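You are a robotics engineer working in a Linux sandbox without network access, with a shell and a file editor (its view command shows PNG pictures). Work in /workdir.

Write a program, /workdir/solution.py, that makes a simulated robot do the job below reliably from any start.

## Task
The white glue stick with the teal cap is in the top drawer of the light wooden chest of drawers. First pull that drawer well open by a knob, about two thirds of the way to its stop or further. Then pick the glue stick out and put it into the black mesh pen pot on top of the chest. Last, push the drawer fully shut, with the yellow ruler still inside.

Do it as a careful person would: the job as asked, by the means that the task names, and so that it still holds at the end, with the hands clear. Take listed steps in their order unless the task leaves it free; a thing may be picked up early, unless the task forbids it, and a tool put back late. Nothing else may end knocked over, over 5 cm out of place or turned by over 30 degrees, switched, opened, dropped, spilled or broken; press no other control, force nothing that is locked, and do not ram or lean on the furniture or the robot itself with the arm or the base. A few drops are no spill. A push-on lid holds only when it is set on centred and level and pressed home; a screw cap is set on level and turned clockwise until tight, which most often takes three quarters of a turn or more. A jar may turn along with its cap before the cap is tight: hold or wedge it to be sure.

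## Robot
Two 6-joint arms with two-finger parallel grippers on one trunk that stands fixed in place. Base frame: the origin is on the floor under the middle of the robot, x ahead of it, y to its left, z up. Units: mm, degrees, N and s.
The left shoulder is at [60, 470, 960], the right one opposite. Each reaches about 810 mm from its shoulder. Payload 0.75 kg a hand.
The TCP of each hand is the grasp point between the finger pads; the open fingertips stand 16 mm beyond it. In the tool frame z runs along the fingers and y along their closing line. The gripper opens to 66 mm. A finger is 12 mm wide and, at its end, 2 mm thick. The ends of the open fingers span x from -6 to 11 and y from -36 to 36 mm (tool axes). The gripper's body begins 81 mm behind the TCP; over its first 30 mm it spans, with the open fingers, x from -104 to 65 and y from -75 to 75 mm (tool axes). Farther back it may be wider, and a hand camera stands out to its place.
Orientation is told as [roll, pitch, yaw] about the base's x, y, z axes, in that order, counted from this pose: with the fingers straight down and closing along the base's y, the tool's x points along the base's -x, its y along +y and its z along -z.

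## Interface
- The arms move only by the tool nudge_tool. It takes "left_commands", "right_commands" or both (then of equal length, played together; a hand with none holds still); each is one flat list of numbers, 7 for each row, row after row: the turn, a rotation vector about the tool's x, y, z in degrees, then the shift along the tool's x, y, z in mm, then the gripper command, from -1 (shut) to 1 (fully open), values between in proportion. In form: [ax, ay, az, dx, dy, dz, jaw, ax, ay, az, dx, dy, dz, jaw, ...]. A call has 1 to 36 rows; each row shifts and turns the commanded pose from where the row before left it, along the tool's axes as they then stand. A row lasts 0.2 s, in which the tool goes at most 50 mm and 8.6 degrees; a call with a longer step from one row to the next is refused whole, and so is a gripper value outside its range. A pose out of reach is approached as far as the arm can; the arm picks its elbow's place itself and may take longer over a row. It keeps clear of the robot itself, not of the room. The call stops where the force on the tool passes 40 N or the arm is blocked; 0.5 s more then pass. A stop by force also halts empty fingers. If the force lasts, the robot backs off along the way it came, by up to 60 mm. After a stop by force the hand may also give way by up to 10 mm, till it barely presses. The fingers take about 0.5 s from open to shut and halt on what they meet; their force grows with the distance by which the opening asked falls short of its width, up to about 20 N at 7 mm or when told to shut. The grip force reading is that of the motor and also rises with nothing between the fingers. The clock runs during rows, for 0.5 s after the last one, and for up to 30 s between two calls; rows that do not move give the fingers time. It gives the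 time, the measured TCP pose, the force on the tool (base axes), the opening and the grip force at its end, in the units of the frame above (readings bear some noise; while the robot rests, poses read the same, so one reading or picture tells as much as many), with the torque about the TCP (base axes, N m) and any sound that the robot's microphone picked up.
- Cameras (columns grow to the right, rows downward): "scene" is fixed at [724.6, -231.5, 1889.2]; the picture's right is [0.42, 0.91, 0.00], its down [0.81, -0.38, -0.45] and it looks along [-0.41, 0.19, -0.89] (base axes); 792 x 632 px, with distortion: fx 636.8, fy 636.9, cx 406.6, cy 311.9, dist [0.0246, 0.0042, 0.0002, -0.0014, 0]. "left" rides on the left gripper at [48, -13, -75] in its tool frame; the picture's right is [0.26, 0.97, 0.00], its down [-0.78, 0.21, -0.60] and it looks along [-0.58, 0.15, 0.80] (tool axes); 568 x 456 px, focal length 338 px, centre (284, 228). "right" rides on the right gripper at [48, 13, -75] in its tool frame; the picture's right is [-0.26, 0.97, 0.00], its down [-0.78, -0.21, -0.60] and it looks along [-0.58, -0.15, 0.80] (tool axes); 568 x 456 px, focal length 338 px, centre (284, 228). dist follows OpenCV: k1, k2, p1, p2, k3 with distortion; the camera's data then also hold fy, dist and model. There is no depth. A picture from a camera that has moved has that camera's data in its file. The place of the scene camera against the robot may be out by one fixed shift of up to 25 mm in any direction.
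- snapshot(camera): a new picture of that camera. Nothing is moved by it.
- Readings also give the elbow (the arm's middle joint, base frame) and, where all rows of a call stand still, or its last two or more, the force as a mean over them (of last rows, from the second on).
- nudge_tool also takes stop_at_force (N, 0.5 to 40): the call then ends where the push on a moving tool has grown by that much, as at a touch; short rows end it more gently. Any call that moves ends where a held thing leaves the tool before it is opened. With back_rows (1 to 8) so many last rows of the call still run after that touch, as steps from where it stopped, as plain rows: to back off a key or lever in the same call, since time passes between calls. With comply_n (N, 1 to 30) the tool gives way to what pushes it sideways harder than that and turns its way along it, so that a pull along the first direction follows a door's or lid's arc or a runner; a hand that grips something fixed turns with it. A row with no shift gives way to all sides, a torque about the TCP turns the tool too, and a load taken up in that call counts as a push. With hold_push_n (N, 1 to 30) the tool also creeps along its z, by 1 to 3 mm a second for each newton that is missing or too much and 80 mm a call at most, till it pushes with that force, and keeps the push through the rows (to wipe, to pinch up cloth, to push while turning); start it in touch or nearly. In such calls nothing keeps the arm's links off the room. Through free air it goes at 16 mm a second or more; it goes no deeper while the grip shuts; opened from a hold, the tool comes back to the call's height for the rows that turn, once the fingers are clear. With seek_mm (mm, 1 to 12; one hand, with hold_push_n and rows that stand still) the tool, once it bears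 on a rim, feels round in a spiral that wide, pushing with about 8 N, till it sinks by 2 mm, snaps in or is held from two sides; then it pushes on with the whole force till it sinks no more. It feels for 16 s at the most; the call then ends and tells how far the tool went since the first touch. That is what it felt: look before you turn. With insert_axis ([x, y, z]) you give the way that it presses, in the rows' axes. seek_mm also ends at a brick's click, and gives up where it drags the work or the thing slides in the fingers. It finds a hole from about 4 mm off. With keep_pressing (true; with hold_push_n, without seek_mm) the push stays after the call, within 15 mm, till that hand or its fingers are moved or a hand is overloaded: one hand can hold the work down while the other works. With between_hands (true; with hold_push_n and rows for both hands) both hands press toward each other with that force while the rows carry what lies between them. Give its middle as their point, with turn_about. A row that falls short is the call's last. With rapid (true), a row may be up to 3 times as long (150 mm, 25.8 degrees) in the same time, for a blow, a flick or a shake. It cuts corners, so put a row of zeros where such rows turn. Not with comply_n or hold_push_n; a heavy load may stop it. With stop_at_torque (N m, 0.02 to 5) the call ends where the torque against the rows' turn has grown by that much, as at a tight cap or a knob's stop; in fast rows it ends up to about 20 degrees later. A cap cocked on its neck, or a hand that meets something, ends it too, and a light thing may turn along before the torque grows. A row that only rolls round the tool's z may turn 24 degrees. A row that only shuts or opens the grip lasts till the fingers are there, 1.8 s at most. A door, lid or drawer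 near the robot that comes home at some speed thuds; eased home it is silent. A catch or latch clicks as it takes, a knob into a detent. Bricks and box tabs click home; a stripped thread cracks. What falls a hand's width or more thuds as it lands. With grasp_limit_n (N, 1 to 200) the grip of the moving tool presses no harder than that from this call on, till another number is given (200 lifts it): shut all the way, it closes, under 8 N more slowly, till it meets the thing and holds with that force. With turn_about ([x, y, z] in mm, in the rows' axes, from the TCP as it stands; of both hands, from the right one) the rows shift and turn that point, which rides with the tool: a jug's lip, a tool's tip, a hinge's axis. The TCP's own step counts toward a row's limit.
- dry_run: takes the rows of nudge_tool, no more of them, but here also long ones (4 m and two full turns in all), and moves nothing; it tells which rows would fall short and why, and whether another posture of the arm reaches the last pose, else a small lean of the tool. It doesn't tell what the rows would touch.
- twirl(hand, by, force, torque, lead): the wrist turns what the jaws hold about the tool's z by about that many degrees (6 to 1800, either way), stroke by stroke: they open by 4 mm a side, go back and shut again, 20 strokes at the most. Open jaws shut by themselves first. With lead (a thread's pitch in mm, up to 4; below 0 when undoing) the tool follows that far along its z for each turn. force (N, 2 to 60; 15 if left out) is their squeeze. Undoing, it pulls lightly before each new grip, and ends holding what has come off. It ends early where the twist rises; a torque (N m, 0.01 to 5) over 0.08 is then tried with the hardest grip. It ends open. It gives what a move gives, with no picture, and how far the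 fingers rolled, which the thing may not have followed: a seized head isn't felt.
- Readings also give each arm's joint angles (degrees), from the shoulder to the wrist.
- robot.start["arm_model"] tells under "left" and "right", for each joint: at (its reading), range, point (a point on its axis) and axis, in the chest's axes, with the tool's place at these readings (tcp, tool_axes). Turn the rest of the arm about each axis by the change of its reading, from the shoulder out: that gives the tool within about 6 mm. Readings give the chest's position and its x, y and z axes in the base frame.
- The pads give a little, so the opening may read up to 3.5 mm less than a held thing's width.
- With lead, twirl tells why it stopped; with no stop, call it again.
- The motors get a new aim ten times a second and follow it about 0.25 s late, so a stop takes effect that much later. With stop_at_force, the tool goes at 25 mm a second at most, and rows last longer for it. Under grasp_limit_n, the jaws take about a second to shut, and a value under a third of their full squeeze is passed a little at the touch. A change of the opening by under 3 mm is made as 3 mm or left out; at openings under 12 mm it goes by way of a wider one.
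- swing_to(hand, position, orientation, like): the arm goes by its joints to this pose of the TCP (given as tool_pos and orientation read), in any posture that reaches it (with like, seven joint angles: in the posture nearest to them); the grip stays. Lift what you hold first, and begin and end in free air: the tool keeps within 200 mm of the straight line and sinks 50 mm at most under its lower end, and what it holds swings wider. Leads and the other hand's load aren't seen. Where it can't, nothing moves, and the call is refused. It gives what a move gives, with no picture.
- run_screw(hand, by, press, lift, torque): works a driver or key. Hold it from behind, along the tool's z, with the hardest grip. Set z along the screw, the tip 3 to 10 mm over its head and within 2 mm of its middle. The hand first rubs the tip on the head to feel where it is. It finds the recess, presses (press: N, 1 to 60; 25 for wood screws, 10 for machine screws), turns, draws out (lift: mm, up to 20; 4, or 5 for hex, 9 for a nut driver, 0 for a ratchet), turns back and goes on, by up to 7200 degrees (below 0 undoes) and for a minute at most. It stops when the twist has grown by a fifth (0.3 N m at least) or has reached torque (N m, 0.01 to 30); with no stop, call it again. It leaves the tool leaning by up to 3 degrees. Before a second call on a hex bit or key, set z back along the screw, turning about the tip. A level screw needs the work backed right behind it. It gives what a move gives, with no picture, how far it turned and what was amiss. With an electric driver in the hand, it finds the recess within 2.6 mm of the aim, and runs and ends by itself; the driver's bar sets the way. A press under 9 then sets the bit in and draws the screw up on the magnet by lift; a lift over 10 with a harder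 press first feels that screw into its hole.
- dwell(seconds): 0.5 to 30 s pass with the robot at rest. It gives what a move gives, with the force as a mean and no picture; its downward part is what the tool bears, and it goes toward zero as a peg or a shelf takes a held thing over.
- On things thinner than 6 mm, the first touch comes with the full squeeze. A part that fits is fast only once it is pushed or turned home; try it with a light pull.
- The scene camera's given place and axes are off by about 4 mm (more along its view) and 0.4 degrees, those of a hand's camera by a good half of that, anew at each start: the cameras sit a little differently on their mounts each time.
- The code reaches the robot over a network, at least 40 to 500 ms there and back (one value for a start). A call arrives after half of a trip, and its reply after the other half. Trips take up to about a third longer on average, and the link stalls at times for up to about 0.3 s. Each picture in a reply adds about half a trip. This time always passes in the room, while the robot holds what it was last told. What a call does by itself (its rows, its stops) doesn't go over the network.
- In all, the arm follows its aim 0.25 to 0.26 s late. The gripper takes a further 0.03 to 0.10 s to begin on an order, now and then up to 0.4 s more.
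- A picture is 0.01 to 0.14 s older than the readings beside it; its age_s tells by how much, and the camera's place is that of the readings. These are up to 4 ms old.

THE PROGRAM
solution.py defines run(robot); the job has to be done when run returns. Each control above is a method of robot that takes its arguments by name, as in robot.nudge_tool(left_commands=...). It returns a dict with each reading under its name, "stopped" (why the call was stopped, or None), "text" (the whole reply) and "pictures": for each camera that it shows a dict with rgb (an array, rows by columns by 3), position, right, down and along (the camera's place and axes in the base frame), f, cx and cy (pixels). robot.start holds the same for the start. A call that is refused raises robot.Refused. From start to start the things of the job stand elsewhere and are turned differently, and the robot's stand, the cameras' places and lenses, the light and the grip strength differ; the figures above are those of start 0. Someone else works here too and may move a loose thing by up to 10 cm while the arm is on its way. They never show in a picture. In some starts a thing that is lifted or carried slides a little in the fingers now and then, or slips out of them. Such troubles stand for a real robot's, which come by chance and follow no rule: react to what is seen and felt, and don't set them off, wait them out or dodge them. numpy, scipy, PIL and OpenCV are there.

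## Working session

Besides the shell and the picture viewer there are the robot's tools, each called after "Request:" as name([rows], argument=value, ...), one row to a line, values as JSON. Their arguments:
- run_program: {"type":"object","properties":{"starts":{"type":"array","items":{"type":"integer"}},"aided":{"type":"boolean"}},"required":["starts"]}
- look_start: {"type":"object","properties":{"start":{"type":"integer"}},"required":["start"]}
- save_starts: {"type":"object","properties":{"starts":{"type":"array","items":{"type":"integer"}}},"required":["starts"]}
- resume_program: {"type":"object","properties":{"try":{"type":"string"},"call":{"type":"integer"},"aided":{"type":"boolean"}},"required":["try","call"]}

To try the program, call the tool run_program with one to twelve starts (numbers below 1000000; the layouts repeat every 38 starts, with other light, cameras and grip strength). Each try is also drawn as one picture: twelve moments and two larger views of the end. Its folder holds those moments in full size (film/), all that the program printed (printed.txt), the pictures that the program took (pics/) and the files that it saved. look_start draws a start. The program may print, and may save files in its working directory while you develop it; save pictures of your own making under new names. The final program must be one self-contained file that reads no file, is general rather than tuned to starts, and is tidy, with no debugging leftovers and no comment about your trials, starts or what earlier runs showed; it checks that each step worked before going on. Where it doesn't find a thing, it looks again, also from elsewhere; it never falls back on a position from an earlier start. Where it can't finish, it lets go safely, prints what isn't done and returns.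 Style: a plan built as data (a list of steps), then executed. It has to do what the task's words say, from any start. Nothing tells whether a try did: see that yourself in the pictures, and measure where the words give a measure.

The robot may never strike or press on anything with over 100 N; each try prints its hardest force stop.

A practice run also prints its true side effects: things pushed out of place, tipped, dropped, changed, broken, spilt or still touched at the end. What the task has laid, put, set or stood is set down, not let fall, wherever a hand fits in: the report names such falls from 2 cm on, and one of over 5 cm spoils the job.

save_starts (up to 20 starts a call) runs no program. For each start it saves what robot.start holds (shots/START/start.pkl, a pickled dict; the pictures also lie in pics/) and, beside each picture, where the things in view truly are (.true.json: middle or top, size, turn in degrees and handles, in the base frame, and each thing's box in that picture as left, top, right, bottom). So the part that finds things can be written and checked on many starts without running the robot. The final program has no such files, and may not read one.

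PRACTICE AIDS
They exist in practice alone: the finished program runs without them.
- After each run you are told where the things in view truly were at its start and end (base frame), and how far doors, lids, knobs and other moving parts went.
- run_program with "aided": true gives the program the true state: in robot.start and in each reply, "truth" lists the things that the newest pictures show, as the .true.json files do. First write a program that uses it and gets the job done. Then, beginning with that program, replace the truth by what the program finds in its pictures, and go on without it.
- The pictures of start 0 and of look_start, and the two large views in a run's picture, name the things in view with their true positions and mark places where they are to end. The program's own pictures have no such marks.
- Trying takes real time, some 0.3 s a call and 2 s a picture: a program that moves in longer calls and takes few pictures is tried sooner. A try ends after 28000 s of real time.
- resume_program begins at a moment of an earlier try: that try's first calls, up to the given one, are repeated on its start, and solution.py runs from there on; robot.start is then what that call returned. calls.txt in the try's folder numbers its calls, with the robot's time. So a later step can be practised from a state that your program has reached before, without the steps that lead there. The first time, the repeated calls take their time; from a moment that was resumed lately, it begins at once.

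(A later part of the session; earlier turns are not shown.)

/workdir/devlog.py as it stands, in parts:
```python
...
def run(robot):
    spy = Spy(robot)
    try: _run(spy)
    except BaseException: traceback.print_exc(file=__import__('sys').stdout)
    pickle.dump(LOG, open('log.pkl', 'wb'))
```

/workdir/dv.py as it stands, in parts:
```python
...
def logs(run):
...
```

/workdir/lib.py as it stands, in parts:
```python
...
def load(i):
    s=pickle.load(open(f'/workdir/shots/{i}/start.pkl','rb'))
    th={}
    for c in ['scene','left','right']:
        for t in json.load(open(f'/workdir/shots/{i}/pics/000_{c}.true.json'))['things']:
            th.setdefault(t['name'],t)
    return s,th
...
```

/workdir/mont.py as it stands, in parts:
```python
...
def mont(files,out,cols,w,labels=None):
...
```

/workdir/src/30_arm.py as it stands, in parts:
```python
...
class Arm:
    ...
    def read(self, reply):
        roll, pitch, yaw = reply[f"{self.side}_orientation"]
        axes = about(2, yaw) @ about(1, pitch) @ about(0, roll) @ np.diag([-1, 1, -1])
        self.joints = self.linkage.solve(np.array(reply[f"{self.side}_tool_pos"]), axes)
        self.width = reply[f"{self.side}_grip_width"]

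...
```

```bash
cd /workdir; cat src/40_job.py src/90_run.py; cat devlog.py dv.py ov.py lib.py mont.py
```

```text
# ---------------------------------------------------------------- the job

KNOB_IN_HAND = np.array([2.5, 0.0, -1.0])
STAND_OFF = 100.0
# How far the command may have to run ahead of the soft arm before the drawer follows.
ARM_GIVE = 25.0


def knob_holds():
    """Tool axes that pinch a knob across its axis, and how far each leans from that axis."""
    roll, lean = np.mgrid[0:360:10, -55:56:5].reshape(2, -1)
    closing = about(0, roll)[..., 1]
    return hand_axes(closing, spin(lean[:, None] * closing) @ -OUT), np.abs(lean)


def knob_pose(knob, opening, axes):
    return knob_centres(opening)[knob] - axes @ KNOB_IN_HAND, axes


def backed(pose, distance):
    """A pose drawn back along the fingers."""
    return pose[0] - distance * pose[1][..., 2], pose[1]


class Job:
    """The steps of the task, and the checks that go with them."""

    def __init__(self, robot):
        self.robot, self.room = robot, Room()
        self.arms = [Arm(robot, side, self.room) for side in ("left", "right")]
        self.arms[0].other, self.arms[1].other = self.arms[::-1]
        self.scene_belief = None

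    # Finding the chest.

    def arms_in(self, camera, shape):
        """The part of a scene picture that the arms leave free."""
        covered = np.zeros(shape[:2], np.uint8)
        for arm in self.arms:
            centres, radii = arm.spheres(arm.joints, arm.width)
            sizes = (radii + (8 if arm.checked else 20)) * camera.lens["f"] / camera.depth(centres)
            for pixel, size in zip(camera.project(centres).astype(int).tolist(), sizes):
                cv2.circle(covered, pixel, int(np.clip(size, 1, 500)), 1, -1)
        return 1 - covered.astype(np.float32)

    def find_chest(self, pictures):
        """Places the chest by the scene picture; the hands' pictures decide between the likely places."""
        told, room, shut = Camera.of(pictures["scene"]), self.room, ChestOutline(0)
        room.origin, room.axes = np.zeros(3), np.eye(3)
        picture = Picture(told.lens["rgb"], self.arms_in(told, told.lens["rgb"].shape))
        plate = plate_outline(told.place)
        mounted = EdgeMatch(picture, lambda change: (told.nudged(change), plate), Belief.around(0, [0.3] * 3 + [11] * 3))
        matches = [EdgeMatch(picture, lambda x: (told.nudged(x).inside(*chest_frame(x[6:])), shut),
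                             mounted.belief.joined(guess, [15, 15, 2]))
                   for guess in chest_guesses(told.nudged(mounted.belief.mean), picture)]
        for arm in self.arms:
            arm.calibrate_mount(pictures[arm.side])
        ranked = []
        for match in sorted(matches, key=lambda match: -match.score):
            place = match.belief.mean[6:]
            if len(ranked) < 4 and all(np.abs(place - other.belief.mean[6:]).max() > 8 for _, other in ranked):
                room.origin, room.axes = chest_frame(place)
                seen = [arm.match(pictures[arm.side], arm.belief)[0].score for arm in self.arms]
                ranked.append((match.score + np.maximum(seen, 0).sum(), match))
        score, match = max(ranked, key=lambda entry: entry[0])
        room.origin, room.axes = chest_frame(match.belief.mean[6:])
        self.scene_belief = match.belief
        if score < 4 * GOOD_MATCH:
            raise Failure("the chest of drawers was not found")
        for arm in self.arms:
            arm.look(pictures[arm.side])

    def park(self, arm):
        if np.abs(arm.joints - arm.HOME).max() > 5:
            arm.travel(arm.HOME)

    # The drawer.

    def widest_opening(self):
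        """How far the drawer can go before it meets the robot."""
        openings = np.arange(0, DRAWER_TRAVEL)
        edge = line((FACE_U, -FACE_HALF, PLATE[0, 2]), (FACE_U, FACE_HALF, PLATE[0, 2]))
        gaps = box_distance(self.room.to_base(edge + openings[:, None, None] * OUT), PLATE).min(1)
        return float(np.cumprod(gaps > 0).sum())

    def plan_stroke(self, goal):
        """The arm, knob and hold that take the drawer nearest to this opening in one go, and how far."""
        start = self.room.opening
        openings = np.linspace(start, goal, 2 + int(abs(goal - start) / 20))
        lead = np.sign(goal - start) * ARM_GIVE
        all_axes, lean = knob_holds()
        options = []
        for arm, knob in itertools.product(self.arms, (0, 1)):
            def ease(axes, opening, width, back):
                pose = backed(knob_pose(knob, opening, axes), back)
                return arm.ease(pose, width, opening, ["knob", "stick"])

            least = np.minimum(ease(all_axes, start, JAW_MAX, STAND_OFF), ease(all_axes, start, JAW_MAX, 0))
            left = np.flatnonzero(least > 0)
            for opening in openings[1:]:
                axes = all_axes[left]
                least[left] = np.min([least[left], ease(axes, opening, JAW_MAX, 0), ease(axes, opening, JAW_MAX, 50),
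                                      5 + arm.linkage.slack(arm.solve(*knob_pose(knob, opening + lead, axes)))], 0)
                left = left[least[left] > 0]
                if not len(left):
                    break
                worth = np.minimum(least[left], 3) * 5 - lean[left] * 0.4
                options.append((abs(opening - start) / 2 + 40 * (opening == goal) + 15 * arm.checked + worth.max(),
                                arm, knob, all_axes[left[worth.argmax()]], opening))
        if not options:
            raise Failure("no knob can be reached")
        return max(options, key=lambda option: option[0])[1:]

    def grip_knob(self, arm, knob, axes):
        self.park(arm.other)
        arm.grip(JAW_MAX)
        if not arm.checked:
            self.view_of(arm, knob_centres(self.room.opening)[knob], 350)
        arm.travel(arm.solve(*backed(knob_pose(knob, self.room.opening, axes), STAND_OFF)))
        for back in (40, 0):
            if not arm.look().sure:
                raise Failure("the hand's camera does not show the chest")
            arm.slide(*backed(knob_pose(knob, self.room.opening, axes), back), pace=10, within=1.2)
        arm.grip(0)
        if not 2 * KNOB_RADIUS - 7 < arm.width < 2 * KNOB_RADIUS + 3:
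            raise Failure("the fingers missed the knob")

    def drag(self, arm, goal):
        """Moves the held drawer to an opening, or till it stops or the knob slips."""
        room, way = self.room, np.sign(goal - self.room.opening)
        offset, stalled = arm.pose()[0][0] - room.opening, 0
        while way * (goal - room.opening) > 2 and stalled < 2 * ARM_GIVE:
            left = way * (goal - room.opening)
            step = np.clip(left - 15, 6, 60) if stalled < ARM_GIVE else 6
            place, axes = arm.pose(arm.aim)
            went = arm.send(arm.solve(*straight((place, axes), (place + way * step * OUT, axes), 1 + int(step / 8))))
            moved = way * (arm.pose()[0][0] - offset - room.opening)
            if not went or arm.width < 2 * KNOB_RADIUS - 10:
                room.opening_spread = 25.0
                return
            room.opening += way * moved
            room.opening_spread = np.hypot(room.opening_spread, 0.04 * moved)
            stalled = stalled + step - moved if moved < 0.6 * step else 0

    def let_go(self, arm, back=60):
        arm.relax()
        arm.grip(JAW_MAX)
        arm.slide(*backed(arm.pose(), back))

    def stroke(self, goal):
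        arm, knob, axes, reach = self.plan_stroke(goal)
        self.grip_knob(arm, knob, axes)
        self.drag(arm, reach)
        self.let_go(arm)
        arm.look()

    # Looking around.

    def view_of(self, arm, target, distance, turn=0):
        """Takes the hand's camera to where it sees a point from about this far, and looks."""
        heading, tilt, roll = np.mgrid[0:360:15, 0:76:15, -60:61:30].reshape(3, -1)
        axes = about(2, heading) @ about(1, -tilt) @ about(2, roll) @ np.diag([-1, 1, -1])
        mount = arm.mount()
        eye = target - distance * axes @ unit(mount.axes[2] - 0.25 * mount.axes[1])
        pose = eye - axes @ mount.place, axes
        joints = arm.solve(*pose)
        fit = (arm.ease(pose, arm.width) > 5) & ~hidden(np.tile(target, (len(eye), 1)), eye, chest_boxes(self.room.opening))
        fit[fit] = arm.clearance(joints[fit]) > arm.margin()
        if not fit.any():
            raise Failure("there is no place to look from")
        cost = np.linalg.norm((joints - arm.joints) * (1, 1, 1, 0.5, 0.5, 0.5), axis=1) + 3 * np.abs(
            np.degrees(np.arcsin(unit(eye - target)[:, 2])) - 50)
        arm.travel(joints[np.where(fit, cost, np.inf).argmin()])
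        return arm.look()
def run(robot):
    job = Job(robot)
    room = job.room
    job.find_chest(robot.start["pictures"])
    wide = job.widest_opening()
    for _ in range(4):
        if room.opening < min(240, wide - 5):
            try: job.stroke(min(265, wide + 10))
            except Failure as e:
                print('FAIL', e)
                for arm in job.arms:
                    if arm.jaw < 1: job.let_go(arm)
    for arm in job.arms: job.park(arm)
    r = robot.snapshot(camera='scene')
    things = {t['name']: t for t in r['truth']}
    LOG.append(dict(side='scene', raw=r['pictures']['scene'], truth=r['truth'], room=state(room), scene=job.scene_belief.mean))
    arm = job.arms[int(room.origin[1] < -300)]
    for v, d in ((-170, 330), (100, 400)):
        try: job.view_of(arm, np.array([room.opening - 170, v, 780]), d)
        except Failure as e: print('FAIL', e)
        things.update({t['name']: t for t in robot.truth})
    h = np.array(things['top chest drawer']['handles']); u = unit(np.array(things['top chest drawer']['axis'])); o = h.mean(0) * (1, 1, 0)
    for k, t in things.items():
        if 'centre' in t: print('THING', k, (np.array(t['centre']) - o) @ np.column_stack([u, np.cross(UP, u), UP]), t)
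    if 'glue stick' in things:
        for d in (220, 150):
            try: job.view_of(arm, room.from_base(np.array(things['glue stick']['centre'])) + 30 * UP, d)
            except Failure as e: print('FAIL', e)
    try: job.view_of(arm, room.from_base(np.array(things['pen pot']['centre'])) + 30 * UP, 220)
    except Failure as e: print('FAIL', e)
    for _ in range(3):
        if room.opening > 4:
            try: job.stroke(0)
            except Failure as e:
                print('FAIL', e)
                for arm in job.arms:
                    if arm.jaw < 1: job.let_go(arm)
    for arm in job.arms: job.park(arm)
# ---- development logging
import pickle, time, traceback, copy
np.set_printoptions(suppress=True, linewidth=220, precision=1)
LOG = []
class Spy:
    def __init__(s, r): s.r = r; s.start = r.start; s.truth = r.start.get('truth') or []; s.n = 0
    def nudge_tool(s, **k):
        r = s.r.nudge_tool(**k); s.n += 1; s.last = r
        if r['stopped']: print('   STOPPED', r['stopped'])
        return r
    def dwell(s, **k): s.n += 1; return s.r.dwell(**k)
    def snapshot(s, **k):
        r = s.r.snapshot(**k); s.n += 1; s.truth = r.get('truth') or []; s.raw = r['pictures'][k['camera']]; return r
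def tr(arm_or_job, name):
    for t in arm_or_job.robot.truth:
        if t['name'] == name: return t
def slim(raw): return {k: v for k, v in raw.items() if k != 'rgb'}
def state(room): return {k: (v if not hasattr(v, '__dict__') else dict(v.__dict__)) for k, v in room.__dict__.items()}
_look, _send, _match = Arm.look, Arm.send, Arm.match
def look(self, raw=None):
    before = dict(side=self.side, belief=(self.belief.mean.copy(), self.belief.cov.copy()), room=state(self.room), width=self.width, load=self.load.copy(), joints=self.joints.copy(), at_look=self.joints_at_look.copy())
    p0 = self.pose(); self.scores = []
    v = _look(self, raw); p1 = self.pose(); d = tr(self, 'top chest drawer')
    LOG.append(dict(before, n=self.robot.n, raw=slim(raw or self.robot.raw), mount=self.mount_change.copy(), told=(self.told_mount.place, self.told_mount.axes), cam=(v.camera.place, v.camera.axes), after=self.belief.mean.copy(), opening=self.room.opening, truth=self.robot.truth, sure=v.sure))
    print(f'  #{self.robot.n} look {self.side} scores {np.round(self.scores)} err {self.belief.mean} t {self.room.opening:.1f}+-{self.room.opening_spread:.1f} true {d and d["now"]} jump {p1[0]-p0[0]} at {p1[0]} mount {self.mount_change[3:]} {self.mount_score:.0f}')
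    return v
def match(self, raw, b):
    m = _match(self, raw, b); self.__dict__.setdefault('scores', []).append(m[0].score); return m
def send(self, path, **k):
    ok = _send(self, path, **k); r = self.robot.last; p = self.pose()
    print(f'  #{self.robot.n} {self.side[0]} {len(path)} at {p[0]} lag {self.pose(self.aim)[0]-p[0]} q {self.joints.round().astype(int)} F {np.array(r[self.side+"_force"])@self.room.axes} w {self.width} {r[self.side+"_gripper_force"]} T {r["time"]}')
    return ok
Arm.look, Arm.send, Arm.match = look, send, match
def traced(name):
    f = getattr(Job, name)
    def g(self, *a, **k):
        short = lambda x: [getattr(y, 'side', y) if not (isinstance(y, np.ndarray) and y.ndim == 2) else y[:, 2] for y in x if not isinstance(y, dict)]
        t0 = time.process_time(); print('>', name, short(a))
        r = f(self, *a, **k)
        if r is not None or time.process_time() - t0 > 3: print('<', name, str(short(r) if isinstance(r, tuple) else r).replace('\n', '')[:300], f'cpu {time.process_time()-t0:.1f}')
        return r
    setattr(Job, name, g)
for name in [n for n in Job.__dict__ if n[0] != '_' and callable(Job.__dict__[n]) and n not in ('arms_in',)]: traced(name)
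_run = run
def run(robot):
    spy = Spy(robot)
    try: _run(spy)
    except BaseException: traceback.print_exc(file=__import__('sys').stdout)
    pickle.dump(LOG, open('log.pkl', 'wb'))
import sys,time,glob,pickle
from lib import *
from mont import mont
exec(''.join(open(f).read()+'\n\n' for f in sorted(glob.glob('/workdir/src/[1-8]*.py'))))
np.set_printoptions(suppress=True,linewidth=220,precision=1)
class Fake:
    def __init__(s,start): s.start=start
def setup(start,th):
    o,u,v=frame(th);room=Room();room.origin=o;room.axes=np.column_stack([u,v,[0,0,1]])
    arms=[Arm(Fake(start),s,room) for s in('left','right')];arms[0].other=arms[1];arms[1].other=arms[0]
    return room,arms
def logs(run):
    L=pickle.load(open(f'/workdir/runs/{run}/log.pkl','rb'))
    for e in L:
        if 'n' in e:
            f=f"/workdir/runs/{run}/pics/{e['n']:03d}_{e['side']}"
            if run[:3]=='007':
                j=json.load(open(f+'.json'));e['raw']=dict(e['raw'],**{k:np.array(j[k]) for k in ('position','right','down','along')})
            e['raw']['rgb']=cv2.imread(f+'.png')[...,::-1].copy()
    return L
def rebuild(e):
    room=Room();room.__dict__.update({k:v for k,v in e['room'].items() if not isinstance(v,dict)})
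    a=Arm.__new__(Arm);a.side=e['side'];a.room=room;a.linkage=Linkage(a.side);a.belief=Belief(*e['belief']);a.width=e['width'];a.load=e['load'];a.joints=e['joints'];a.joints_at_look=e['at_look']
    a.told_mount=Camera(e['raw'],*e['told']);a.mount_change=e['mount'];a.mount_score=1000;a.checked=True
    return a
def truth(e,name):
    for t in e['truth']:
        if t['name']==name: return t
def gam(rgb,g=.7): return (255*(rgb/255)**g).astype(np.uint8)
from dv import *
ims=[];lab=[]
for spec in sys.argv[1:]:
    run,ns=spec.split(':')
    for e in logs(run):
        if e['side']!='scene' and (ns=='all' or str(e['n']) in ns.split(',')):
            ims.append(draw(gam(e['raw']['rgb']),Camera(e['raw'],*e['cam']),ChestOutline(e['opening']),hid=hidden));lab.append(f"{run[4:]} {e['n']}")
c=2 if len(ims)<=4 else 3 if len(ims)<=9 else 4
mont(ims,'v/a.png',c,1900//c,lab)
import json,pickle,numpy as np,cv2
def load(i):
    s=pickle.load(open(f'/workdir/shots/{i}/start.pkl','rb'))
    th={}
    for c in ['scene','left','right']:
        for t in json.load(open(f'/workdir/shots/{i}/pics/000_{c}.true.json'))['things']:
            th.setdefault(t['name'],t)
    return s,th
def proj(p,X):
    X=np.asarray(X,float)
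    R=np.array([p['right'],p['down'],p['along']])
    c=(X-np.array(p['position']))@R.T
    x=c[...,0]/c[...,2];y=c[...,1]/c[...,2]
    if 'dist' in p and p['dist'] is not None:
        k1,k2,p1,p2,k3=p['dist'];r2=x*x+y*y
        f=1+k1*r2+k2*r2*r2+k3*r2**3
        x,y=x*f+2*p1*x*y+p2*(r2+2*x*x),y*f+p1*(r2+2*y*y)+2*p2*x*y
    return np.stack([p['f']*x+p['cx'],p.get('fy',p['f'])*y+p['cy']],-1)
def frame(th):
    d=th['top chest drawer'];h=np.array(d['handles']);u=np.array(d['axis']);u/=np.linalg.norm(u)
    o=h.mean(0);o[2]=0
    return o,u,np.cross([0,0,1],u)
def rect(p,o,a,b,ra,rb,step):
    A,B=np.meshgrid(np.arange(*ra,step),np.arange(*rb,step))
    uv=proj(p,o+A[...,None]*a+B[...,None]*b).astype(np.float32)
    return cv2.remap(np.ascontiguousarray(p['rgb'][...,::-1]),uv[...,0],uv[...,1],cv2.INTER_LINEAR)
def draw(rgb,camera,outline,col=(0,255,0),im=None,scale=2,hid=None):
    if im is None: im=cv2.resize(np.ascontiguousarray(rgb[...,::-1]),None,fx=scale,fy=scale,interpolation=cv2.INTER_CUBIC)
    P=outline.points;ok=camera.depth(P)>20
    if hid is not None: ok&=~hid(P,camera.place,outline.boxes)
    for x,y in (camera.project(P[ok])+.5)*scale-.5:
        if 0<=x<im.shape[1] and 0<=y<im.shape[0]: cv2.circle(im,(int(round(x)),int(round(y))),1 if scale>1 else 0,col,-1)
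    return im
import cv2,numpy as np,sys
def mont(files,out,cols,w,labels=None):
    ims=[]
    for k,f in enumerate(files):
        im=cv2.imread(f) if isinstance(f,str) else f
        im=cv2.resize(im,(w,int(im.shape[0]*w/im.shape[1])),interpolation=cv2.INTER_AREA)
        cv2.putText(im,str(labels[k] if labels else k),(5,20),0,0.7,(0,255,255),2)
        ims.append(im)
    h=max(i.shape[0] for i in ims)
    ims=[np.pad(i,((0,h-i.shape[0]),(0,0),(0,0))) for i in ims]
    while len(ims)%cols: ims.append(np.zeros_like(ims[0]))
    cv2.imwrite(out,np.vstack([np.hstack(ims[i:i+cols]) for i in range(0,len(ims),cols)]))
if __name__=='__main__':
    for a,b in((0,20),(20,38)):
        mont([f'shots/{i}/pics/000_scene.png' for i in range(a,b)],f'v/sc{a}.png',5,396,list(range(a,b)))
        mont([f'shots/{i}/pics/000_left.png' for i in range(a,b)],f'v/le{a}.png',5,396,list(range(a,b)))
```

```bash
cd /workdir; python3 - <<'E'
import re
s=open('dv.py').read()
old=s[s.index('def logs(run):'):s.index('def rebuild')]
new='''def logs(run):
    L=pickle.load(open(f'/workdir/runs/{run}/log.pkl','rb'))
    files={s:sorted(glob.glob(f'/workdir/runs/{run}/pics/*_{s}.png')) for s in('left','right','scene')}
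    files['scene']=files['scene'][1:] if run[:3]=='007' else files['scene']
    for e in L:
        if e['side'] in files:
            f=files[e['side']].pop(0)[:-4];e['file']=f;e.setdefault('n',-1)
            if run[:3]=='007':
                j=json.load(open(f+'.json'));e['raw']=dict(e['raw'],**{k:np.array(j[k]) for k in ('position','right','down','along')})
            e['raw']['rgb']=cv2.imread(f+'.png')[...,::-1].copy()
    return L
'''
open('dv.py','w').write(s.replace(old,new))
E
ls runs/007_start1 runs/007_start1/pics; cat runs/007_start1/printed.txt | cut -c1-260
```

```text
runs/007_start1:
calls.txt
film
film.png
log.pkl
pics
printed.txt
solution.py

runs/007_start1/pics:
000_left.json
000_left.png
000_right.json
000_right.png
000_scene.json
000_scene.png
004_left.json
004_left.png
008_left.json
008_left.png
023_left.json
023_left.png
032_right.json
032_right.png
039_right.json
039_right.png
055_right.json
055_right.png
060_right.json
060_right.png
067_right.json
067_right.png
080_right.json
080_right.png
083_scene.json
083_scene.png
086_left.json
086_left.png
089_left.json
089_left.png
091_left.json
091_left.png
096_left.json
096_left.png
100_left.json
100_left.png
119_left.json
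119_left.png
123_left.json
123_left.png
129_left.json
129_left.png
145_left.json
145_left.png
> find_chest []
  #0 look left scores [87. 87.] err [ -1.2  -0.2   0.2   1.4   2.    1.5 -11.   -9.6   0. ] t 0.1+-1.0 true 0.0 jump [-14.2 -17.1   0.6] at [  85.1 -342.1 1185.7] mount [-2.5 -0.9 -1. ] 76
  #0 look right scores [24. 24.] err [-0.2  0.1  0.1 -1.5  1.   0.9  0.4  0.   0.1] t 0.1+-1.0 true 0.0 jump [ 6.7  1.6 -1. ] at [ 574.6  160.5 1157.4] mount [ 0.9  0.3 -2.7] 68
< find_chest None cpu 18.1
> widest_opening []
< widest_opening 225.0 cpu 0.0
> stroke [235.0]
> plan_stroke [235.0]
< plan_stroke ['left', 0, array([-0.7, -0. , -0.7]), np.float64(215.42223066981907)] cpu 0.3
> grip_knob ['left', 0, array([-0.7, -0. , -0.7])]
> park ['right']
  #1 l 4 at [  84.7 -341.9 1185.8] lag [ 0.3 -0.2 -0.1] q [ 49   5  60   0 116  49] F [ 0.6 -0.6  0.2] w 66.0 0.1 T 19.8
  #2 l 16 at [  69.3 -199.9  862.5] lag [-1.  -1.1 -4.7] q [ 63  41  77 -44  79 120] F [-0.3  4.1  4.7] w 66.0 0.1 T 23.7
  #3 look left scores [104. 106.] err [ -0.7  -0.5   0.2   1.9   1.3   2.1 -14.8 -10.8   1.1] t 0.0+-1.0 true 0.0 jump [2.2 0.1 1.3] at [  71.5 -199.7  863.8] mount [-2.5 -0.9 -1. ] 76
  #4 l 7 at [  28.1 -200.4  815.7] lag [-3.  -2.4 -5.1] q [ 59  45  81 -48  72 122] F [1.5 3.3 5. ] w 66.0 0.0 T 26.9
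  #5 l 1 at [  25.7 -201.3  814.6] lag [-2.8 -2.1 -4.3] q [ 58  45  81 -48  72 122] F [1.3 5.1 2.5] w 66.0 0.0 T 27.8
  #6 look left scores [64. 63.] err [ -0.6  -0.5   0.3   1.9   1.4   1.9 -13.6 -10.3   1. ] t 0.0+-1.0 true 0.0 jump [ 1.7 -0.  -0.1] at [  27.4 -201.4  814.5] mount [-2.5 -0.9 -1. ] 76
  #7 l 5 at [  -2.8 -202.4  788.8] lag [-2.3 -1.1 -6. ] q [ 55  47  83 -51  67 123] F [1.5 3.7 4.2] w 66.0 0.1 T 30.5
  #8 l 1 at [  -4.5 -202.7  785.1] lag [-0.2  0.5 -4.1] q [ 55  48  83 -51  67 123] F [ -1.  -10.6   5.6] w 66.0 0.0 T 31.3
  #9 l 1 at [  -4.  -201.5  785.3] lag [ 1.3  1.  -2.3] q [ 55  48  82 -50  67 123] F [ -4.  -16.5   4.8] w 66.0 0.1 T 32.1
  #10 l 1 at [  -2.8 -200.1  786.9] lag [ 1.7  0.2 -2.1] q [ 55  48  82 -50  68 123] F [ -3.6 -16.6   4.7] w 66.0 0.1 T 33.0
  #11 l 4 at [  -2.7 -201.   786.4] lag [ 1.6  1.1 -1.6] q [ 55  48  82 -50  68 123] F [2.8 4.7 4.8] w 30.8 33.1 T 34.8
> drag ['left', np.float64(215.42223066981907)]
  #12 l 8 at [  36.  -200.8  786.5] lag [22.9  0.8 -1.8] q [ 59  50  78 -48  72 125] F [-18.3 -12.7   1.6] w 30.8 33.1 T 37.0
  #13 l 8 at [  94.2 -200.7  786.3] lag [24.6  0.7 -1.6] q [ 66  53  71 -45  79 126] F [-21.1 -22.6   6.1] w 30.8 32.9 T 39.3
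   STOPPED stopped in row 8 (left hand): the force on the tool passed its limit at 40 N (the readings are from after the stop); the commanded pose is now the measured one
  #14 l 8 at [ 154.4 -200.8  786. ] lag [0. 0. 0.] q [ 71  58  61 -41  87 127] F [11.5 13.8 -0.5] w 30.8 32.9 T 41.7
> let_go ['left']
  #15 l 1 at [ 154.4 -200.8  786. ] lag [0. 0. 0.] q [ 71  58  61 -41  87 127] F [10.4 14.4 -0.8] w 30.8 33.0 T 42.5
  #16 l 4 at [ 152.  -200.6  785.8] lag [ 2.3 -0.2  0.2] q [ 71  58  61 -42  87 126] F [ 6.7 10.  -1.2] w 65.8 0.1 T 44.1
  #17 l 6 at [ 191.1 -198.8  827.1] lag [6.8 0.1 0.1] q [ 75  58  52 -40  96 124] F [-10.6 -15.7   0.2] w 65.8 0.1 T 46.0
  #18 look left scores [28. 26.] err [ -0.8  -0.4   0.3   2.1   1.    1.7 -14.  -10.2   1. ] t 138.1+-4.1 true 156.6 jump [-0.9  0.9 -1.3] at [ 190.2 -197.9  825.8] mount [-2.5 -0.9 -1. ] 76
< stroke None cpu 3.3
> stroke [235.0]
> plan_stroke [235.0]
< plan_stroke ['right', 1, array([-1.,  0.,  0.]), np.float64(235.0)] cpu 0.8
> grip_knob ['right', 1, array([-1.,  0.,  0.])]
> park ['left']
   STOPPED stopped in row 6 (left hand): the force on the tool passed its limit at 40 N (the readings are from after the stop); the commanded pose is now the measured one
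  #19 l 25 at [ 146.8 -192.7  890.3] lag [0. 0. 0.] q [ 69  48  56 -36  96 111] F [ -7.4 -17.3   1.4] w 65.8 0.1 T 50.0
FAIL the arm met something
> stroke [235.0]
> plan_stroke [235.0]
< plan_stroke ['right', 1, array([-1.,  0.,  0.]), np.float64(235.0)] cpu 0.8
> grip_knob ['right', 1, array([-1.,  0.,  0.])]
> park ['left']
  #20 l 23 at [-103.4 -483.4 1242.1] lag [ 4.1 -6.7  3.6] q [ 19 -22  80 -19 102  47] F [-3.8  9.9 11.3] w 65.8 0.1 T 56.5
  #21 l 9 at [-106.7 -517.6 1161.6] lag [ 2.8  0.3 -1.7] q [ -1 -19  90   1 109  -1] F [0.9 0.6 3.5] w 65.8 0.1 T 59.0
  #22 r 4 at [ 574.6  159.7 1157.3] lag [0.1 0.8 0.1] q [  0 -19  91   0 109   0] F [0.4 1.4 0.4] w 66.0 0.0 T 60.4
  #24 r 46 at [235.8 206.7 794.7] lag [ 1.2 -5.2 -6.2] q [   9   56  106  144   75 -160] F [-1.6  2.4  3.6] w 66.0 0.0 T 70.9
  #25 look right scores [31. 30.] err [  1.4   0.1   0.1  -3.9  -0.2   2.1  -8.6 -12.    0.1] t 139.4+-3.9 true 154.2 jump [-14.4 -32.4  -5.4] at [221.4 174.2 789.3] mount [ 0.8  0.5 -2.8] 73
  #26 r 6 at [181.7 195.  783.2] lag [-2.   0.7 -1.8] q [  12   60   96  149   69 -159] F [10.6 -5.2  8.5] w 66.0 0.1 T 73.8
  #27 r 2 at [177.2 199.3 785.1] lag [-0.8  2.8  1.6] q [  11   60   95  149   69 -158] F [ 8.3 -6.4 10.3] w 66.0 0.1 T 74.8
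  #28 r 1 at [177.8 200.8 784.9] lag [-0.2  3.4  5.2] q [  11   60   95  149   69 -158] F [ 2.  -2.4  1.9] w 66.0 0.1 T 75.6
  #29 r 1 at [178.8 202.2 784.7] lag [-0.5  2.7  8.9] q [  11   60   95  148   69 -157] F [-4.9  2.  -5.7] w 66.0 0.1 T 76.5
  #30 r 1 at [179.3 202.3 784.8] lag [-1.4  1.8 12.6] q [  11   60   95  148   69 -158] F [-3.7  0.2 -2.6] w 66.0 0.0 T 77.3
  #31 look right scores [34. 32.] err [  1.3  -0.1  -0.   -4.1  -0.4   2.2 -13.1 -10.7   0.5] t 142.6+-3.0 true 154.2 jump [-5.3  2.2  2.7] at [174.1 204.5 787.5] mount [ 0.8  0.5 -2.8] 73
  #32 r 4 at [145.6 203.7 800.6] lag [-5.5 -0.7  0.9] q [  13   60   89  150   65 -156] F [24.2 -9.9 12.3] w 66.0 0.0 T 79.8
  #33 r 3 at [140.2 205.6 793.2] lag [-4.  -4.9 -3.8] q [  13   62   87  151   65 -156] F [22.1 -6.9 14.8] w 66.0 0.0 T 81.0
  #34 r 2 at [139.9 202.5 788.2] lag [-2.2 -6.  -3.5] q [  14   62   87  150   64 -156] F [12.3 -3.5 10.3] w 66.0 0.0 T 82.0
  #35 r 1 at [140.1 199.8 786.2] lag [-0.6 -4.3 -1.3] q [  14   63   87  150   64 -156] F [-3.3  3.5  1.2] w 66.0 0.0 T 82.9
  #36 r 1 at [140.7 197.5 784.3] lag [ 0.3 -0.4  2.9] q [  14   63   88  150   64 -156] F [-5.4  2.8 -0.9] w 66.0 0.0 T 83.7
  #37 r 4 at [141.4 200.  784.1] lag [-0.4 -2.9  3.1] q [  14   63   88  150   64 -156] F [-11.8   7.6   0.1] w 30.2 32.6 T 85.5
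> drag ['right', np.float64(235.0)]
  #38 r 8 at [197.3 199.6 784.4] lag [ 3.7 -2.5  2.8] q [  10   59  100  148   73 -159] F [-22.4  10.3  -3.2] w 30.2 32.7 T 87.8
  #39 r 3 at [220.2 199.4 784.5] lag [ 2.3 -2.3  2.7] q [   8   58  105  147   76 -161] F [-21.3   9.7  -3.9] w 30.2 32.8 T 89.0
   STOPPED stopped in row 1 (right hand): the force on the tool passed its limit at 40 N (the readings are from after the stop); the commanded pose is now the measured one
  #40 r 1 at [223.1 199.3 784.5] lag [0. 0. 0.] q [   8   58  105  147   76 -161] F [-2.7 -0.1 -0.6] w 30.5 32.9 T 90.1
> let_go ['right']
  #41 r 1 at [223.1 199.3 784.4] lag [0.  0.  0.1] q [   8   58  105  147   76 -161] F [-1.8  0.4  0.8] w 30.5 33.3 T 91.0
  #42 r 4 at [223.1 199.3 784.4] lag [-0.1  0.1  0.1] q [   8   58  105  147   76 -161] F [-1.3  0.4 -1. ] w 66.0 0.0 T 92.6
  #43 r 5 at [283.1 195.9 774.7] lag [-0.1  3.5  9.9] q [   2   57  115  141   84 -165] F [ -6.6   3.7 -14.4] w 66.0 0.0 T 94.2
  #44 look right scores [38. 37.] err [  1.4  -0.   -0.2  -4.    0.    1.6 -13.1  -9.   -0.9] t 215.0+-4.1 true 227.3 jump [-1.1  1.8  0.1] at [282.  197.7 774.8] mount [ 0.8  0.5 -2.9] 73
< stroke None cpu 3.8
> stroke [235.0]
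> plan_stroke [235.0]
< plan_stroke ['right', 1, array([-1.,  0.,  0.]), np.float64(235.0)] cpu 0.5
> grip_knob ['right', 1, array([-1.,  0.,  0.])]
> park ['left']
  #45 r 4 at [282.5 197.4 775.5] lag [-0.5  3.8  9.2] q [   2   57  115  141   84 -165] F [ -5.1   3.8 -12.5] w 66.0 0.0 T 97.3
  #46 r 31 at [313.4 197.8 775.8] lag [0.6 3.2 7.7] q [ -2  56 120 138  87   2] F [ -6.6   3.7 -13.5] w 66.0 0.1 T 104.2
  #47 look right scores [84. 87.] err [  1.2  -0.   -0.2  -2.7   1.2   2.4 -12.9 -12.   -0.8] t 216.5+-2.5 true 227.3 jump [1.3 2.3 4.2] at [314.7 200.1 780. ] mount [ 0.8  0.5 -2.9] 73
  #48 r 6 at [260.1 202.1 783.6] lag [-3.9  2.5  8.3] q [  3  56 111 142  79   7] F [ 5.7 -2.9 -5.9] w 66.0 0.0 T 107.2
  #49 r 1 at [254.3 202.3 786.4] lag [-2.7  1.1  5.5] q [  4  56 111 142  79   7] F [ 5.7 -3.4 -1.9] w 66.0 0.1 T 108.0
  #50 r 1 at [253.7 202.5 786.8] lag [-0.9 -0.4  2.2] q [  4  56 110 142  79   6] F [ 2.3 -1.2  1.3] w 66.0 0.1 T 108.8
  #51 r 1 at [253.2 202.  787.1] lag [ 1.4 -1.3 -1.4] q [  4  56 110 142  79   6] F [-1.5  3.2 -0.7] w 66.0 0.0 T 109.7
  #52 r 1 at [253.8 201.3 787.7] lag [ 3.2 -1.6 -5.6] q [  4  56 111 142  79   6] F [-5.6  5.3  1.1] w 66.0 0.1 T 110.5
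  #53 look right scores [74. 63.] err [  1.2  -0.2  -0.3  -2.8   1.    2.5 -13.3 -12.6  -0.6] t 217.9+-1.8 true 227.3 jump [-1.1  0.1  1.4] at [252.6 201.4 789.1] mount [ 0.8  0.5 -2.9] 73
  #54 r 4 at [220.3 200.5 783.8] lag [-0.1 -0.9 -6.4] q [  8  58 105 146  75   9] F [17.5 -7.6 12.6] w 66.0 0.0 T 113.1
  #55 r 1 at [218.3 201.3 783.7] lag [-1.6 -1.2 -6.6] q [  8  58 104 145  74   9] F [22.1 -9.9 13.6] w 65.8 0.1 T 113.9
  #56 r 1 at [217.3 201.5 783.4] lag [-2.  -1.8 -6.5] q [  8  58 104 145  74   9] F [20.8 -9.9 14.3] w 65.8 0.0 T 114.7
  #57 r 4 at [216.2 202.9 783.1] lag [-0.9 -3.1 -6.2] q [  8  58 103 145  74   8] F [13.5 -5.4  9.4] w 30.5 33.5 T 116.6
> drag ['right', np.float64(235.0)]
  #58 r 1 at [216.3 202.8 783.3] lag [ 5.  -3.  -6.4] q [  8  58 103 145  74   8] F [-8.2  5.1  1.9] w 30.5 32.6 T 117.4
  #59 r 1 at [219.9 202.7 783.3] lag [ 7.3 -2.9 -6.4] q [  7  58 104 145  75   8] F [-20.5   9.8  -0.8] w 30.8 33.3 T 118.2
   STOPPED stopped in row 1 (right hand): the force on the tool passed its limit at 40 N (the readings are from after the stop); the commanded pose is now the measured one
  #60 r 1 at [220.6 202.4 783.3] lag [0. 0. 0.] q [  8  58 105 146  75   8] F [ 1.4 -1.3  0.1] w 30.8 32.8 T 119.3
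> let_go ['right']
  #61 r 1 at [220.6 202.4 783.2] lag [ 0.1 -0.1  0.1] q [  8  58 104 146  75   8] F [-2.3 -0.6 -0.3] w 30.8 33.1 T 120.2
  #62 r 4 at [220.9 203.2 783.3] lag [-0.3 -0.9  0. ] q [  7  58 104 146  75   8] F [-0.6  0.8 -0.3] w 65.8 0.0 T 121.8
  #63 r 6 at [280.8 198.3 773.5] lag [-0.2  3.4  9.4] q [  2  57 115 141  82   4] F [ -6.8   5.5 -14.3] w 65.8 0.0 T 123.6
  #64 look right scores [ 90. 102.] err [  1.1  -0.1  -0.4  -2.8   0.9   2.7 -13.2 -13.9  -1.7] t 227.1+-2.0 true 227.2 jump [ 0.  -0.7 -1.8] at [280.8 197.6 771.6] mount [ 0.8  0.5 -2.9] 73
< stroke None cpu 3.4
> park ['left']
> park ['right']
  #65 r 34 at [ 561.8  145.9 1154.5] lag [-1.6  0.4  5. ] q [ -1 -20  92   1 108  -1] F [-1.1  0.8 -8.1] w 65.8 0.0 T 132.3
> view_of ['left', array([  57.1, -170. ,  780. ]), 330]
  #67 l 4 at [-116.4 -547.8 1171.7] lag [ 3.8 -1.5  2.4] q [  3 -29  97 -13 100  -6] F [-6.3  4.6 10.7] w 65.8 0.0 T 134.2
  #68 l 15 at [  17.2 -316.8  972.8] lag [ 0.5 -1.1 -5. ] q [ 25  -3 116  31  57 -23] F [-0.9  0.6  6.5] w 65.8 0.1 T 137.8
  #69 look left scores [89. 89.] err [ -0.6  -0.3   0.6   1.3   1.9   2.  -14.8 -11.2   1.4] t 226.5+-1.7 true 227.2 jump [ 0.6 -5.6 -3. ] at [  17.8 -322.4  969.7] mount [-2.3 -0.9 -1.3] 80
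< view_of <<run_path>.View object at 0x7f21b89ad2b0> cpu 1.2
> view_of ['left', array([ 56.5, 100. , 780. ]), 400]
  #70 l 11 at [  57.8 -100.6 1018.9] lag [2.1 1.7 1.2] q [40 31 59 18 65 18] F [  2.1 -22.5  -6.5] w 65.8 0.1 T 141.8
  #71 look left scores [122. 121.] err [ -0.6  -0.2   0.6   1.5   1.6   1.9 -14.9 -11.    1.2] t 227.0+-1.4 true 227.2 jump [ 0.8  1.  -0.7] at [  58.6  -99.6 1018.1] mount [-2.3 -0.9 -1.3] 80
< view_of <<run_path>.View object at 0x7f21b89adfd0> cpu 0.9
THING top chest drawer [-170.1    0.4  767. ] {'name': 'top chest drawer', 'centre': [551.0, -15.0, 767.0], 'handles': [[288.0, 7.0, 786.0], [573.0, -277.0, 786.0]], 'moves': 'slides', 'axis': [-0.71, -0.71, 0.0], 'now': 227.2, 'shut_open': [0.0, 343.0]}
THING pen pot [-291.   -45.6  949. ] {'name': 'pen pot', 'centre': [604.0, 103.0, 949.0], 'size': [80.0, 80.0, 98.0], 'yaw': -83.0, 'tilt': 0, 'foot_top_z': [900.0, 998.0]}
THING desk fan vanes [-452.2 -219.6 1165. ] {'name': 'desk fan vanes', 'centre': [595.0, 340.0, 1165.0], 'moves': 'turns', 'axis': [0.71, 0.71, 0.0], 'pivot': [614.0, 359.0, 1165.0], 'now': 0.0, 'shut_open': [0.0, 180.0]}
THING desk fan [-493.9 -220.3 1099. ] {'name': 'desk fan', 'centre': [624.0, 370.0, 1099.0], 'size': [268.0, 220.0, 399.0], 'yaw': -45.0, 'tilt': 0, 'foot_top_z': [900.0, 1299.0], 'handles': [[621.0, 366.0, 1037.0]]}
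THING desk fan speed dial [-423.9 -219.6  947. ] {'name': 'desk fan speed dial', 'centre': [575.0, 320.0, 947.0], 'handles': [[575.0, 320.0, 946.0]], 'moves': 'turns', 'axis': [0.0, 0.0, -1.0], 'pivot': [575.0, 320.0, 936.0], 'now': 0.0, 'shut_open': [0.0, 120
THING desk fan plug [-687.7 -549.8 1000. ] {'name': 'desk fan plug', 'centre': [528.0, 740.0, 1000.0], 'size': [36.0, 40.0, 43.0], 'yaw': -45.0, 'tilt': 90, 'foot_top_z': [980.0, 1020.0]}
THING dial [-358.9   60.5  948. ] {'name': 'dial', 'centre': [727.0, 76.0, 948.0], 'moves': 'turns', 'axis': [0.0, 0.0, -1.0], 'pivot': [727.0, 76.0, 939.0], 'now': 0.0, 'shut_open': [0.0, 355.0]}
THING kitchen timer [-358.9   60.5  917. ] {'name': 'kitchen timer', 'centre': [727.0, 76.0, 917.0], 'size': [62.0, 62.0, 34.0], 'yaw': -45.0, 'tilt': 0, 'foot_top_z': [900.0, 934.0]}
THING marker pen [-339.1  240.1  909. ] {'name': 'marker pen', 'centre': [840.0, -65.0, 909.0], 'size': [135.0, 20.0, 18.0], 'yaw': -65.0, 'tilt': 0, 'foot_top_z': [900.0, 918.0]}
> view_of ['left', array([-51.5, -31.7, 979. ]), 220]
  #72 l 5 at [ -32.6 -110.7 1075.8] lag [-3.   0.3  8.2] q [32 31 47 13 75 28] F [  3.5 -14.6  -9. ] w 65.8 0.1 T 144.6
  #73 look left scores [80. 77.] err [ -0.6  -0.2   0.6   1.6   1.6   2.  -15.5 -10.4   1.2] t 227.1+-1.3 true 227.2 jump [-0.5  0.8 -0. ] at [ -33.1 -109.9 1075.8] mount [-2.3 -0.9 -1.3] 80
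< view_of <<run_path>.View object at 0x7f21b89ac6b0> cpu 0.8
> stroke [0]
> plan_stroke [0]
< plan_stroke ['left', 0, array([-0.6, -0. , -0.8]), np.float64(18.925514097317148)] cpu 1.1
> grip_knob ['left', 0, array([-0.6, -0. , -0.8])]
> park ['right']
  #74 l 4 at [ -33.6 -109.9 1076.6] lag [-2.5  0.3  7.4] q [32 31 47 13 75 29] F [  3.3 -13.5  -9.4] w 65.8 0.0 T 148.1
  #75 l 14 at [ 268.2 -203.2 1005.9] lag [-2.5  0.5 -1.8] q [ 76  49  25 -21 112  96] F [-2.3 -1.   2.2] w 65.8 0.1 T 151.8
  #76 l 5 at [ 285.  -203.1  873.2] lag [-3.2  2.1 -4.7] q [ 81  61  32 -30 105 120] F [3.  4.3 5.4] w 65.8 0.0 T 153.4
  #77 look left scores [121. 121.] err [ -0.5  -0.6   0.4   1.8   1.6   2.2 -12.   -7.5   2.1] t 226.7+-1.2 true 227.2 jump [5.6 3.1 5.2] at [ 290.6 -200.   878.5] mount [-2.3 -0.9 -1.3] 80
  #78 l 8 at [ 242.1 -205.8  795.9] lag [ 1.5  6.2 19. ] q [ 77  60  52 -31  89 124] F [16.9 23.7 -7.1] w 65.8 0.0 T 156.8
  #79 l 5 at [ 245.7 -202.4  814.3] lag [ 1.8  6.  20.6] q [ 77  58  51 -31  90 124] F [ 2.8  4.  -7.4] w 65.8 0.0 T 158.5
  #80 l 2 at [ 246.6 -200.8  820.4] lag [ 2.1  5.6 19.7] q [ 77  57  51 -31  90 124] F [10.  16.7 -6.9] w 65.8 0.0 T 159.5
  #81 look left scores [45. 44.] err [ -0.5  -0.6   0.6   2.1   1.3   2.2 -13.7  -9.2   2.2] t 227.0+-1.1 true 227.2 jump [-1.2 -2.2 -1.9] at [ 245.4 -203.   818.6] mount [-2.3 -0.9 -1.3] 80
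  #82 l 4 at [ 227.6 -199.4  796.1] lag [-0.7  5.3 10. ] q [ 76  57  56 -32  84 125] F [10.7 16.8 -3.5] w 65.8 0.0 T 162.0
  #83 l 3 at [ 226.  -197.9  795.5] lag [-2.2  2.4  1. ] q [ 75  57  56 -32  84 126] F [ 0.8 -1.5  1.5] w 65.8 0.0 T 163.2
  #84 l 2 at [ 224.2 -199.9  788.5] lag [-2.   1.3 -0.9] q [ 75  58  56 -32  84 126] F [ -7.1 -12.4   3.9] w 65.8 0.0 T 164.2
  #85 l 1 at [ 223.9 -200.7  786.7] lag [-1.6  1.  -1. ] q [ 75  58  56 -32  85 125] F [-13.2 -21.2   4.4] w 65.8 0.0 T 165.1
  #86 l 4 at [ 223.9 -200.8  786.6] lag [-1.6  1.1 -0.9] q [ 75  58  56 -32  85 125] F [ -9.4 -16.2   4. ] w 30.5 33.0 T 166.9
> drag ['left', np.float64(18.925514097317148)]
  #87 l 8 at [ 185.4 -201.   786. ] lag [-23.1   1.3  -0.3] q [ 72  53  67 -34  76 124] F [21.6 17.   4.2] w 30.5 33.2 T 169.2
  #88 l 8 at [ 127.9 -201.   785.7] lag [-25.6   1.3  -0. ] q [ 66  49  75 -36  71 122] F [18.9 15.1  4.1] w 30.2 33.5 T 171.4
  #89 l 8 at [  66.5 -200.9  784.6] lag [-24.2   1.2   1.1] q [ 59  46  80 -39  66 119] F [18.4 10.2  5.8] w 29.8 33.2 T 173.6
  #90 l 5 at [  31.  -201.   784.2] lag [-24.4   1.3   1.5] q [ 55  45  83 -40  63 117] F [17.   9.3  5.8] w 29.8 33.0 T 175.3
  #91 l 1 at [  24.9 -201.   783.5] lag [-24.3   1.3   2.2] q [ 55  45  83 -40  62 117] F [16.1  9.9  5.2] w 29.5 32.6 T 176.1
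  #92 l 1 at [  19.2 -201.   783.6] lag [-24.5   1.3   2.1] q [ 54  45  83 -40  62 116] F [15.6  5.3  4.9] w 29.5 33.3 T 176.9
  #93 l 1 at [  12.6 -201.1  783. ] lag [-24.    1.4   2.7] q [ 53  45  84 -41  61 116] F [16.8 10.   4.1] w 29.5 33.0 T 177.8
> let_go ['left']
  #94 l 3 at [  11.6 -200.7  783.1] lag [ 0.9 -0.3 -0.1] q [ 53  45  84 -41  61 116] F [-2.2  1.3  2.4] w 29.2 32.9 T 179.0
  #95 l 4 at [  13.8 -201.4  782.4] lag [-1.2  0.3  0.6] q [ 53  45  84 -41  61 116] F [-0.6  0.3  1.5] w 66.0 0.2 T 180.7
  #96 l 5 at [  44.2 -208.1  815.7] lag [ 1.5  6.7 17.2] q [ 57  42  82 -37  68 114] F [-1.8 -2.3 -8.7] w 66.0 0.0 T 182.3
  #97 look left scores [66. 24.] err [ -0.7  -0.6   0.6   2.    1.1   1.8 -15.9  -9.6   2.1] t 13.0+-1.2 true 17.4 jump [-3.8  0.1 -0.4] at [  40.5 -208.   815.3] mount [-2.3 -0.9 -1.3] 80
< stroke None cpu 4.1
> stroke [0]
> plan_stroke [0]
< plan_stroke ['left', 0, array([-0.9,  0.2, -0.4]), np.float64(0.0)] cpu 0.2
> grip_knob ['left', 0, array([-0.9,  0.2, -0.4])]
> park ['right']
  #98 l 4 at [  41.  -207.1  817. ] lag [ 1.   5.8 15.6] q [ 57  42  82 -37  68 113] F [-0.8  0.4 -7.3] w 66.0 0.0 T 185.1
  #99 l 29 at [ 105.3 -219.3  823.2] lag [-1.6 -1.5 -2.9] q [ 74  50  85 -66  83 -12] F [0.9 3.5 4.1] w 66.0 0.0 T 191.6
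  #100 look left scores [89. 92.] err [ -0.5  -0.6   0.4   1.5   2.    2.1 -12.6 -10.6   1.7] t 12.2+-1.0 true 17.4 jump [ 4.2 -0.8  3.7] at [ 109.5 -220.1  826.9] mount [-2.3 -0.9 -1.3] 80
  #101 l 7 at [  50.6 -209.6  802. ] lag [-3.4 -0.2 -6.7] q [ 67  52  88 -71  77 -11] F [1.7 0.3 4.7] w 66.0 0.1 T 194.8
  #102 l 1 at [  47.8 -210.   796.6] lag [-2.6  1.6 -4.9] q [ 67  53  88 -72  77 -11] F [-1.2 -7.8  6.2] w 66.0 0.0 T 195.6
  #103 l 1 at [  47.7 -209.9  796. ] lag [-1.7  3.4 -2.6] q [ 67  53  88 -72  77 -10] F [-3.3 -9.5  6.2] w 66.0 0.1 T 196.4
  #104 l 1 at [  48.4 -207.   797.6] lag [-1.6  2.4 -1.9] q [ 67  53  87 -72  77 -11] F [ -3.6 -11.8   6.5] w 66.0 0.1 T 197.3
  #105 l 1 at [  48.1 -207.   797.6] lag [-1.   1.3 -1.1] q [ 66  53  87 -72  77 -10] F [-1.6 -4.4  3.7] w 66.0 0.0 T 198.1
  #106 look left scores [50. 47.] err [ -0.5  -0.6   0.4   1.3   1.9   2.1 -13.6 -11.    1.7] t 12.5+-1.0 true 17.4 jump [-1.4  0.1  0. ] at [  46.6 -206.9  797.6] mount [-2.3 -0.9 -1.3] 80
  #107 l 4 at [  15.5 -199.2  784.6] lag [-4.   0.6 -2. ] q [ 63  54  87 -74  74 -10] F [-1.1 -8.1  6.9] w 66.0 0.0 T 200.6
  #108 l 1 at [  15.2 -198.1  784.2] lag [-6.6 -0.9 -2.5] q [ 62  54  87 -75  73 -10] F [4.4 0.  4. ] w 66.0 0.0 T 201.4
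  #109 l 1 at [  15.3 -198.3  784.1] lag [-9.2 -2.3 -3. ] q [ 62  54  87 -75  73 -10] F [9.1 6.5 2.4] w 66.0 0.0 T 202.3
  #110 l 1 at [  15.3 -198.5  783.9] lag [-11.8  -3.5  -3.2] q [ 62  54  87 -75  73 -10] F [  1.8 -10.6   7.3] w 65.5 0.0 T 203.1
  #111 l 1 at [  15.1 -198.6  784. ] lag [-14.2  -4.6  -3.4] q [ 62  54  87 -75  73  -9] F [ 7.5 -0.7  5.4] w 65.8 0.1 T 203.9
  #112 l 4 at [  14.3 -198.1  783.7] lag [-13.4  -5.2  -3.2] q [ 62  54  87 -75  73 -10] F [ 2.5 -6.3  5.2] w 30.5 32.7 T 205.6
> drag ['left', np.float64(0.0)]
  #113 l 1 at [  14.2 -198.1  783.7] lag [-19.3  -5.1  -3.2] q [ 62  54  87 -75  73 -10] F [10.5  5.   3.6] w 30.5 32.8 T 206.4
  #114 l 1 at [  12.2 -198.1  783.5] lag [-23.3  -5.1  -3. ] q [ 62  54  87 -76  73  -9] F [17.2  8.1  2.3] w 30.5 32.8 T 207.3
  #115 l 1 at [   3.9 -197.9  783.4] lag [-21.   -5.3  -2.9] q [ 61  54  88 -77  73  -9] F [17.8  9.5  1.8] w 30.5 32.9 T 208.2
  #116 l 1 at [  -2.5 -198.2  783.2] lag [-20.6  -5.   -2.7] q [ 61  54  88 -77  73  -9] F [18.5 10.2  2.6] w 30.5 33.0 T 209.0
> let_go ['left']
  #117 l 3 at [  -2.1 -198.2  783.4] lag [-0.4 -0.1 -0.2] q [ 61  54  88 -77  73  -9] F [2.1 6.2 1.4] w 30.5 32.9 T 210.2
  #118 l 4 at [  -1.6 -199.6  782.2] lag [-0.9  1.3  1. ] q [ 61  54  89 -77  72  -9] F [1.7 3.4 1.1] w 65.5 0.2 T 211.8
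  #119 l 5 at [  50.6 -216.8  790.3] lag [ 1.4  5.4 14.4] q [ 67  53  89 -71  77 -10] F [  0.7   6.6 -10.1] w 65.5 0.1 T 213.5
  #120 look left scores [38. 40.] err [ -0.5  -0.5   0.4   1.4   1.8   2.2 -14.3 -11.7   1.7] t 0.0+-1.0 true -0.0 jump [-0.8 -0.9 -0.9] at [  49.8 -217.6  789.4] mount [-2.3 -0.9 -1.3] 80
< stroke None cpu 3.0
> park ['left']
  #121 l 13 at [   9.8 -230.6 1111.1] lag [-3.7 -2.7 15.2] q [ 57  11  78 -47  83 -12] F [-0.9 -0.4 -7.7] w 65.5 0.0 T 218.6
  #122 l 16 at [ -81.4 -514.8 1165.1] lag [ 6.5 -2.4  1.5] q [  5 -21  91   0 110  -4] F [-6.6  9.7  8. ] w 65.5 0.1 T 222.5
  #123 l 2 at [-103.7 -525.7 1159. ] lag [0.9 3.6 1.4] q [ -1 -19  91   1 109  -2] F [ 7.9 -5.2 -8. ] w 65.5 0.2 T 223.5
> park ['right']
```

```bash
cd /workdir; python3 - <<'E'
from mont import mont
r='runs/007_start1/pics/'
mont([r+'083_scene.png',r+'086_left.png',r+'089_left.png',r+'091_left.png'],'v/a.png',2,950)
E
OMP_NUM_THREADS=1 python3 ov.py 007_start1:3,6,25,31,47,53,77,81,106; cp v/a.png v/b.png
python3 - <<'E'
import sys;sys.path.insert(0,'/workdir')
from mont import mont
r='/workdir/runs/007_start1/pics/'
mont([r+'083_scene.png',r+'086_left.png',r+'089_left.png',r+'091_left.png'],'/workdir/v/a.png',2,950)
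E
```

```text
(no output)
```

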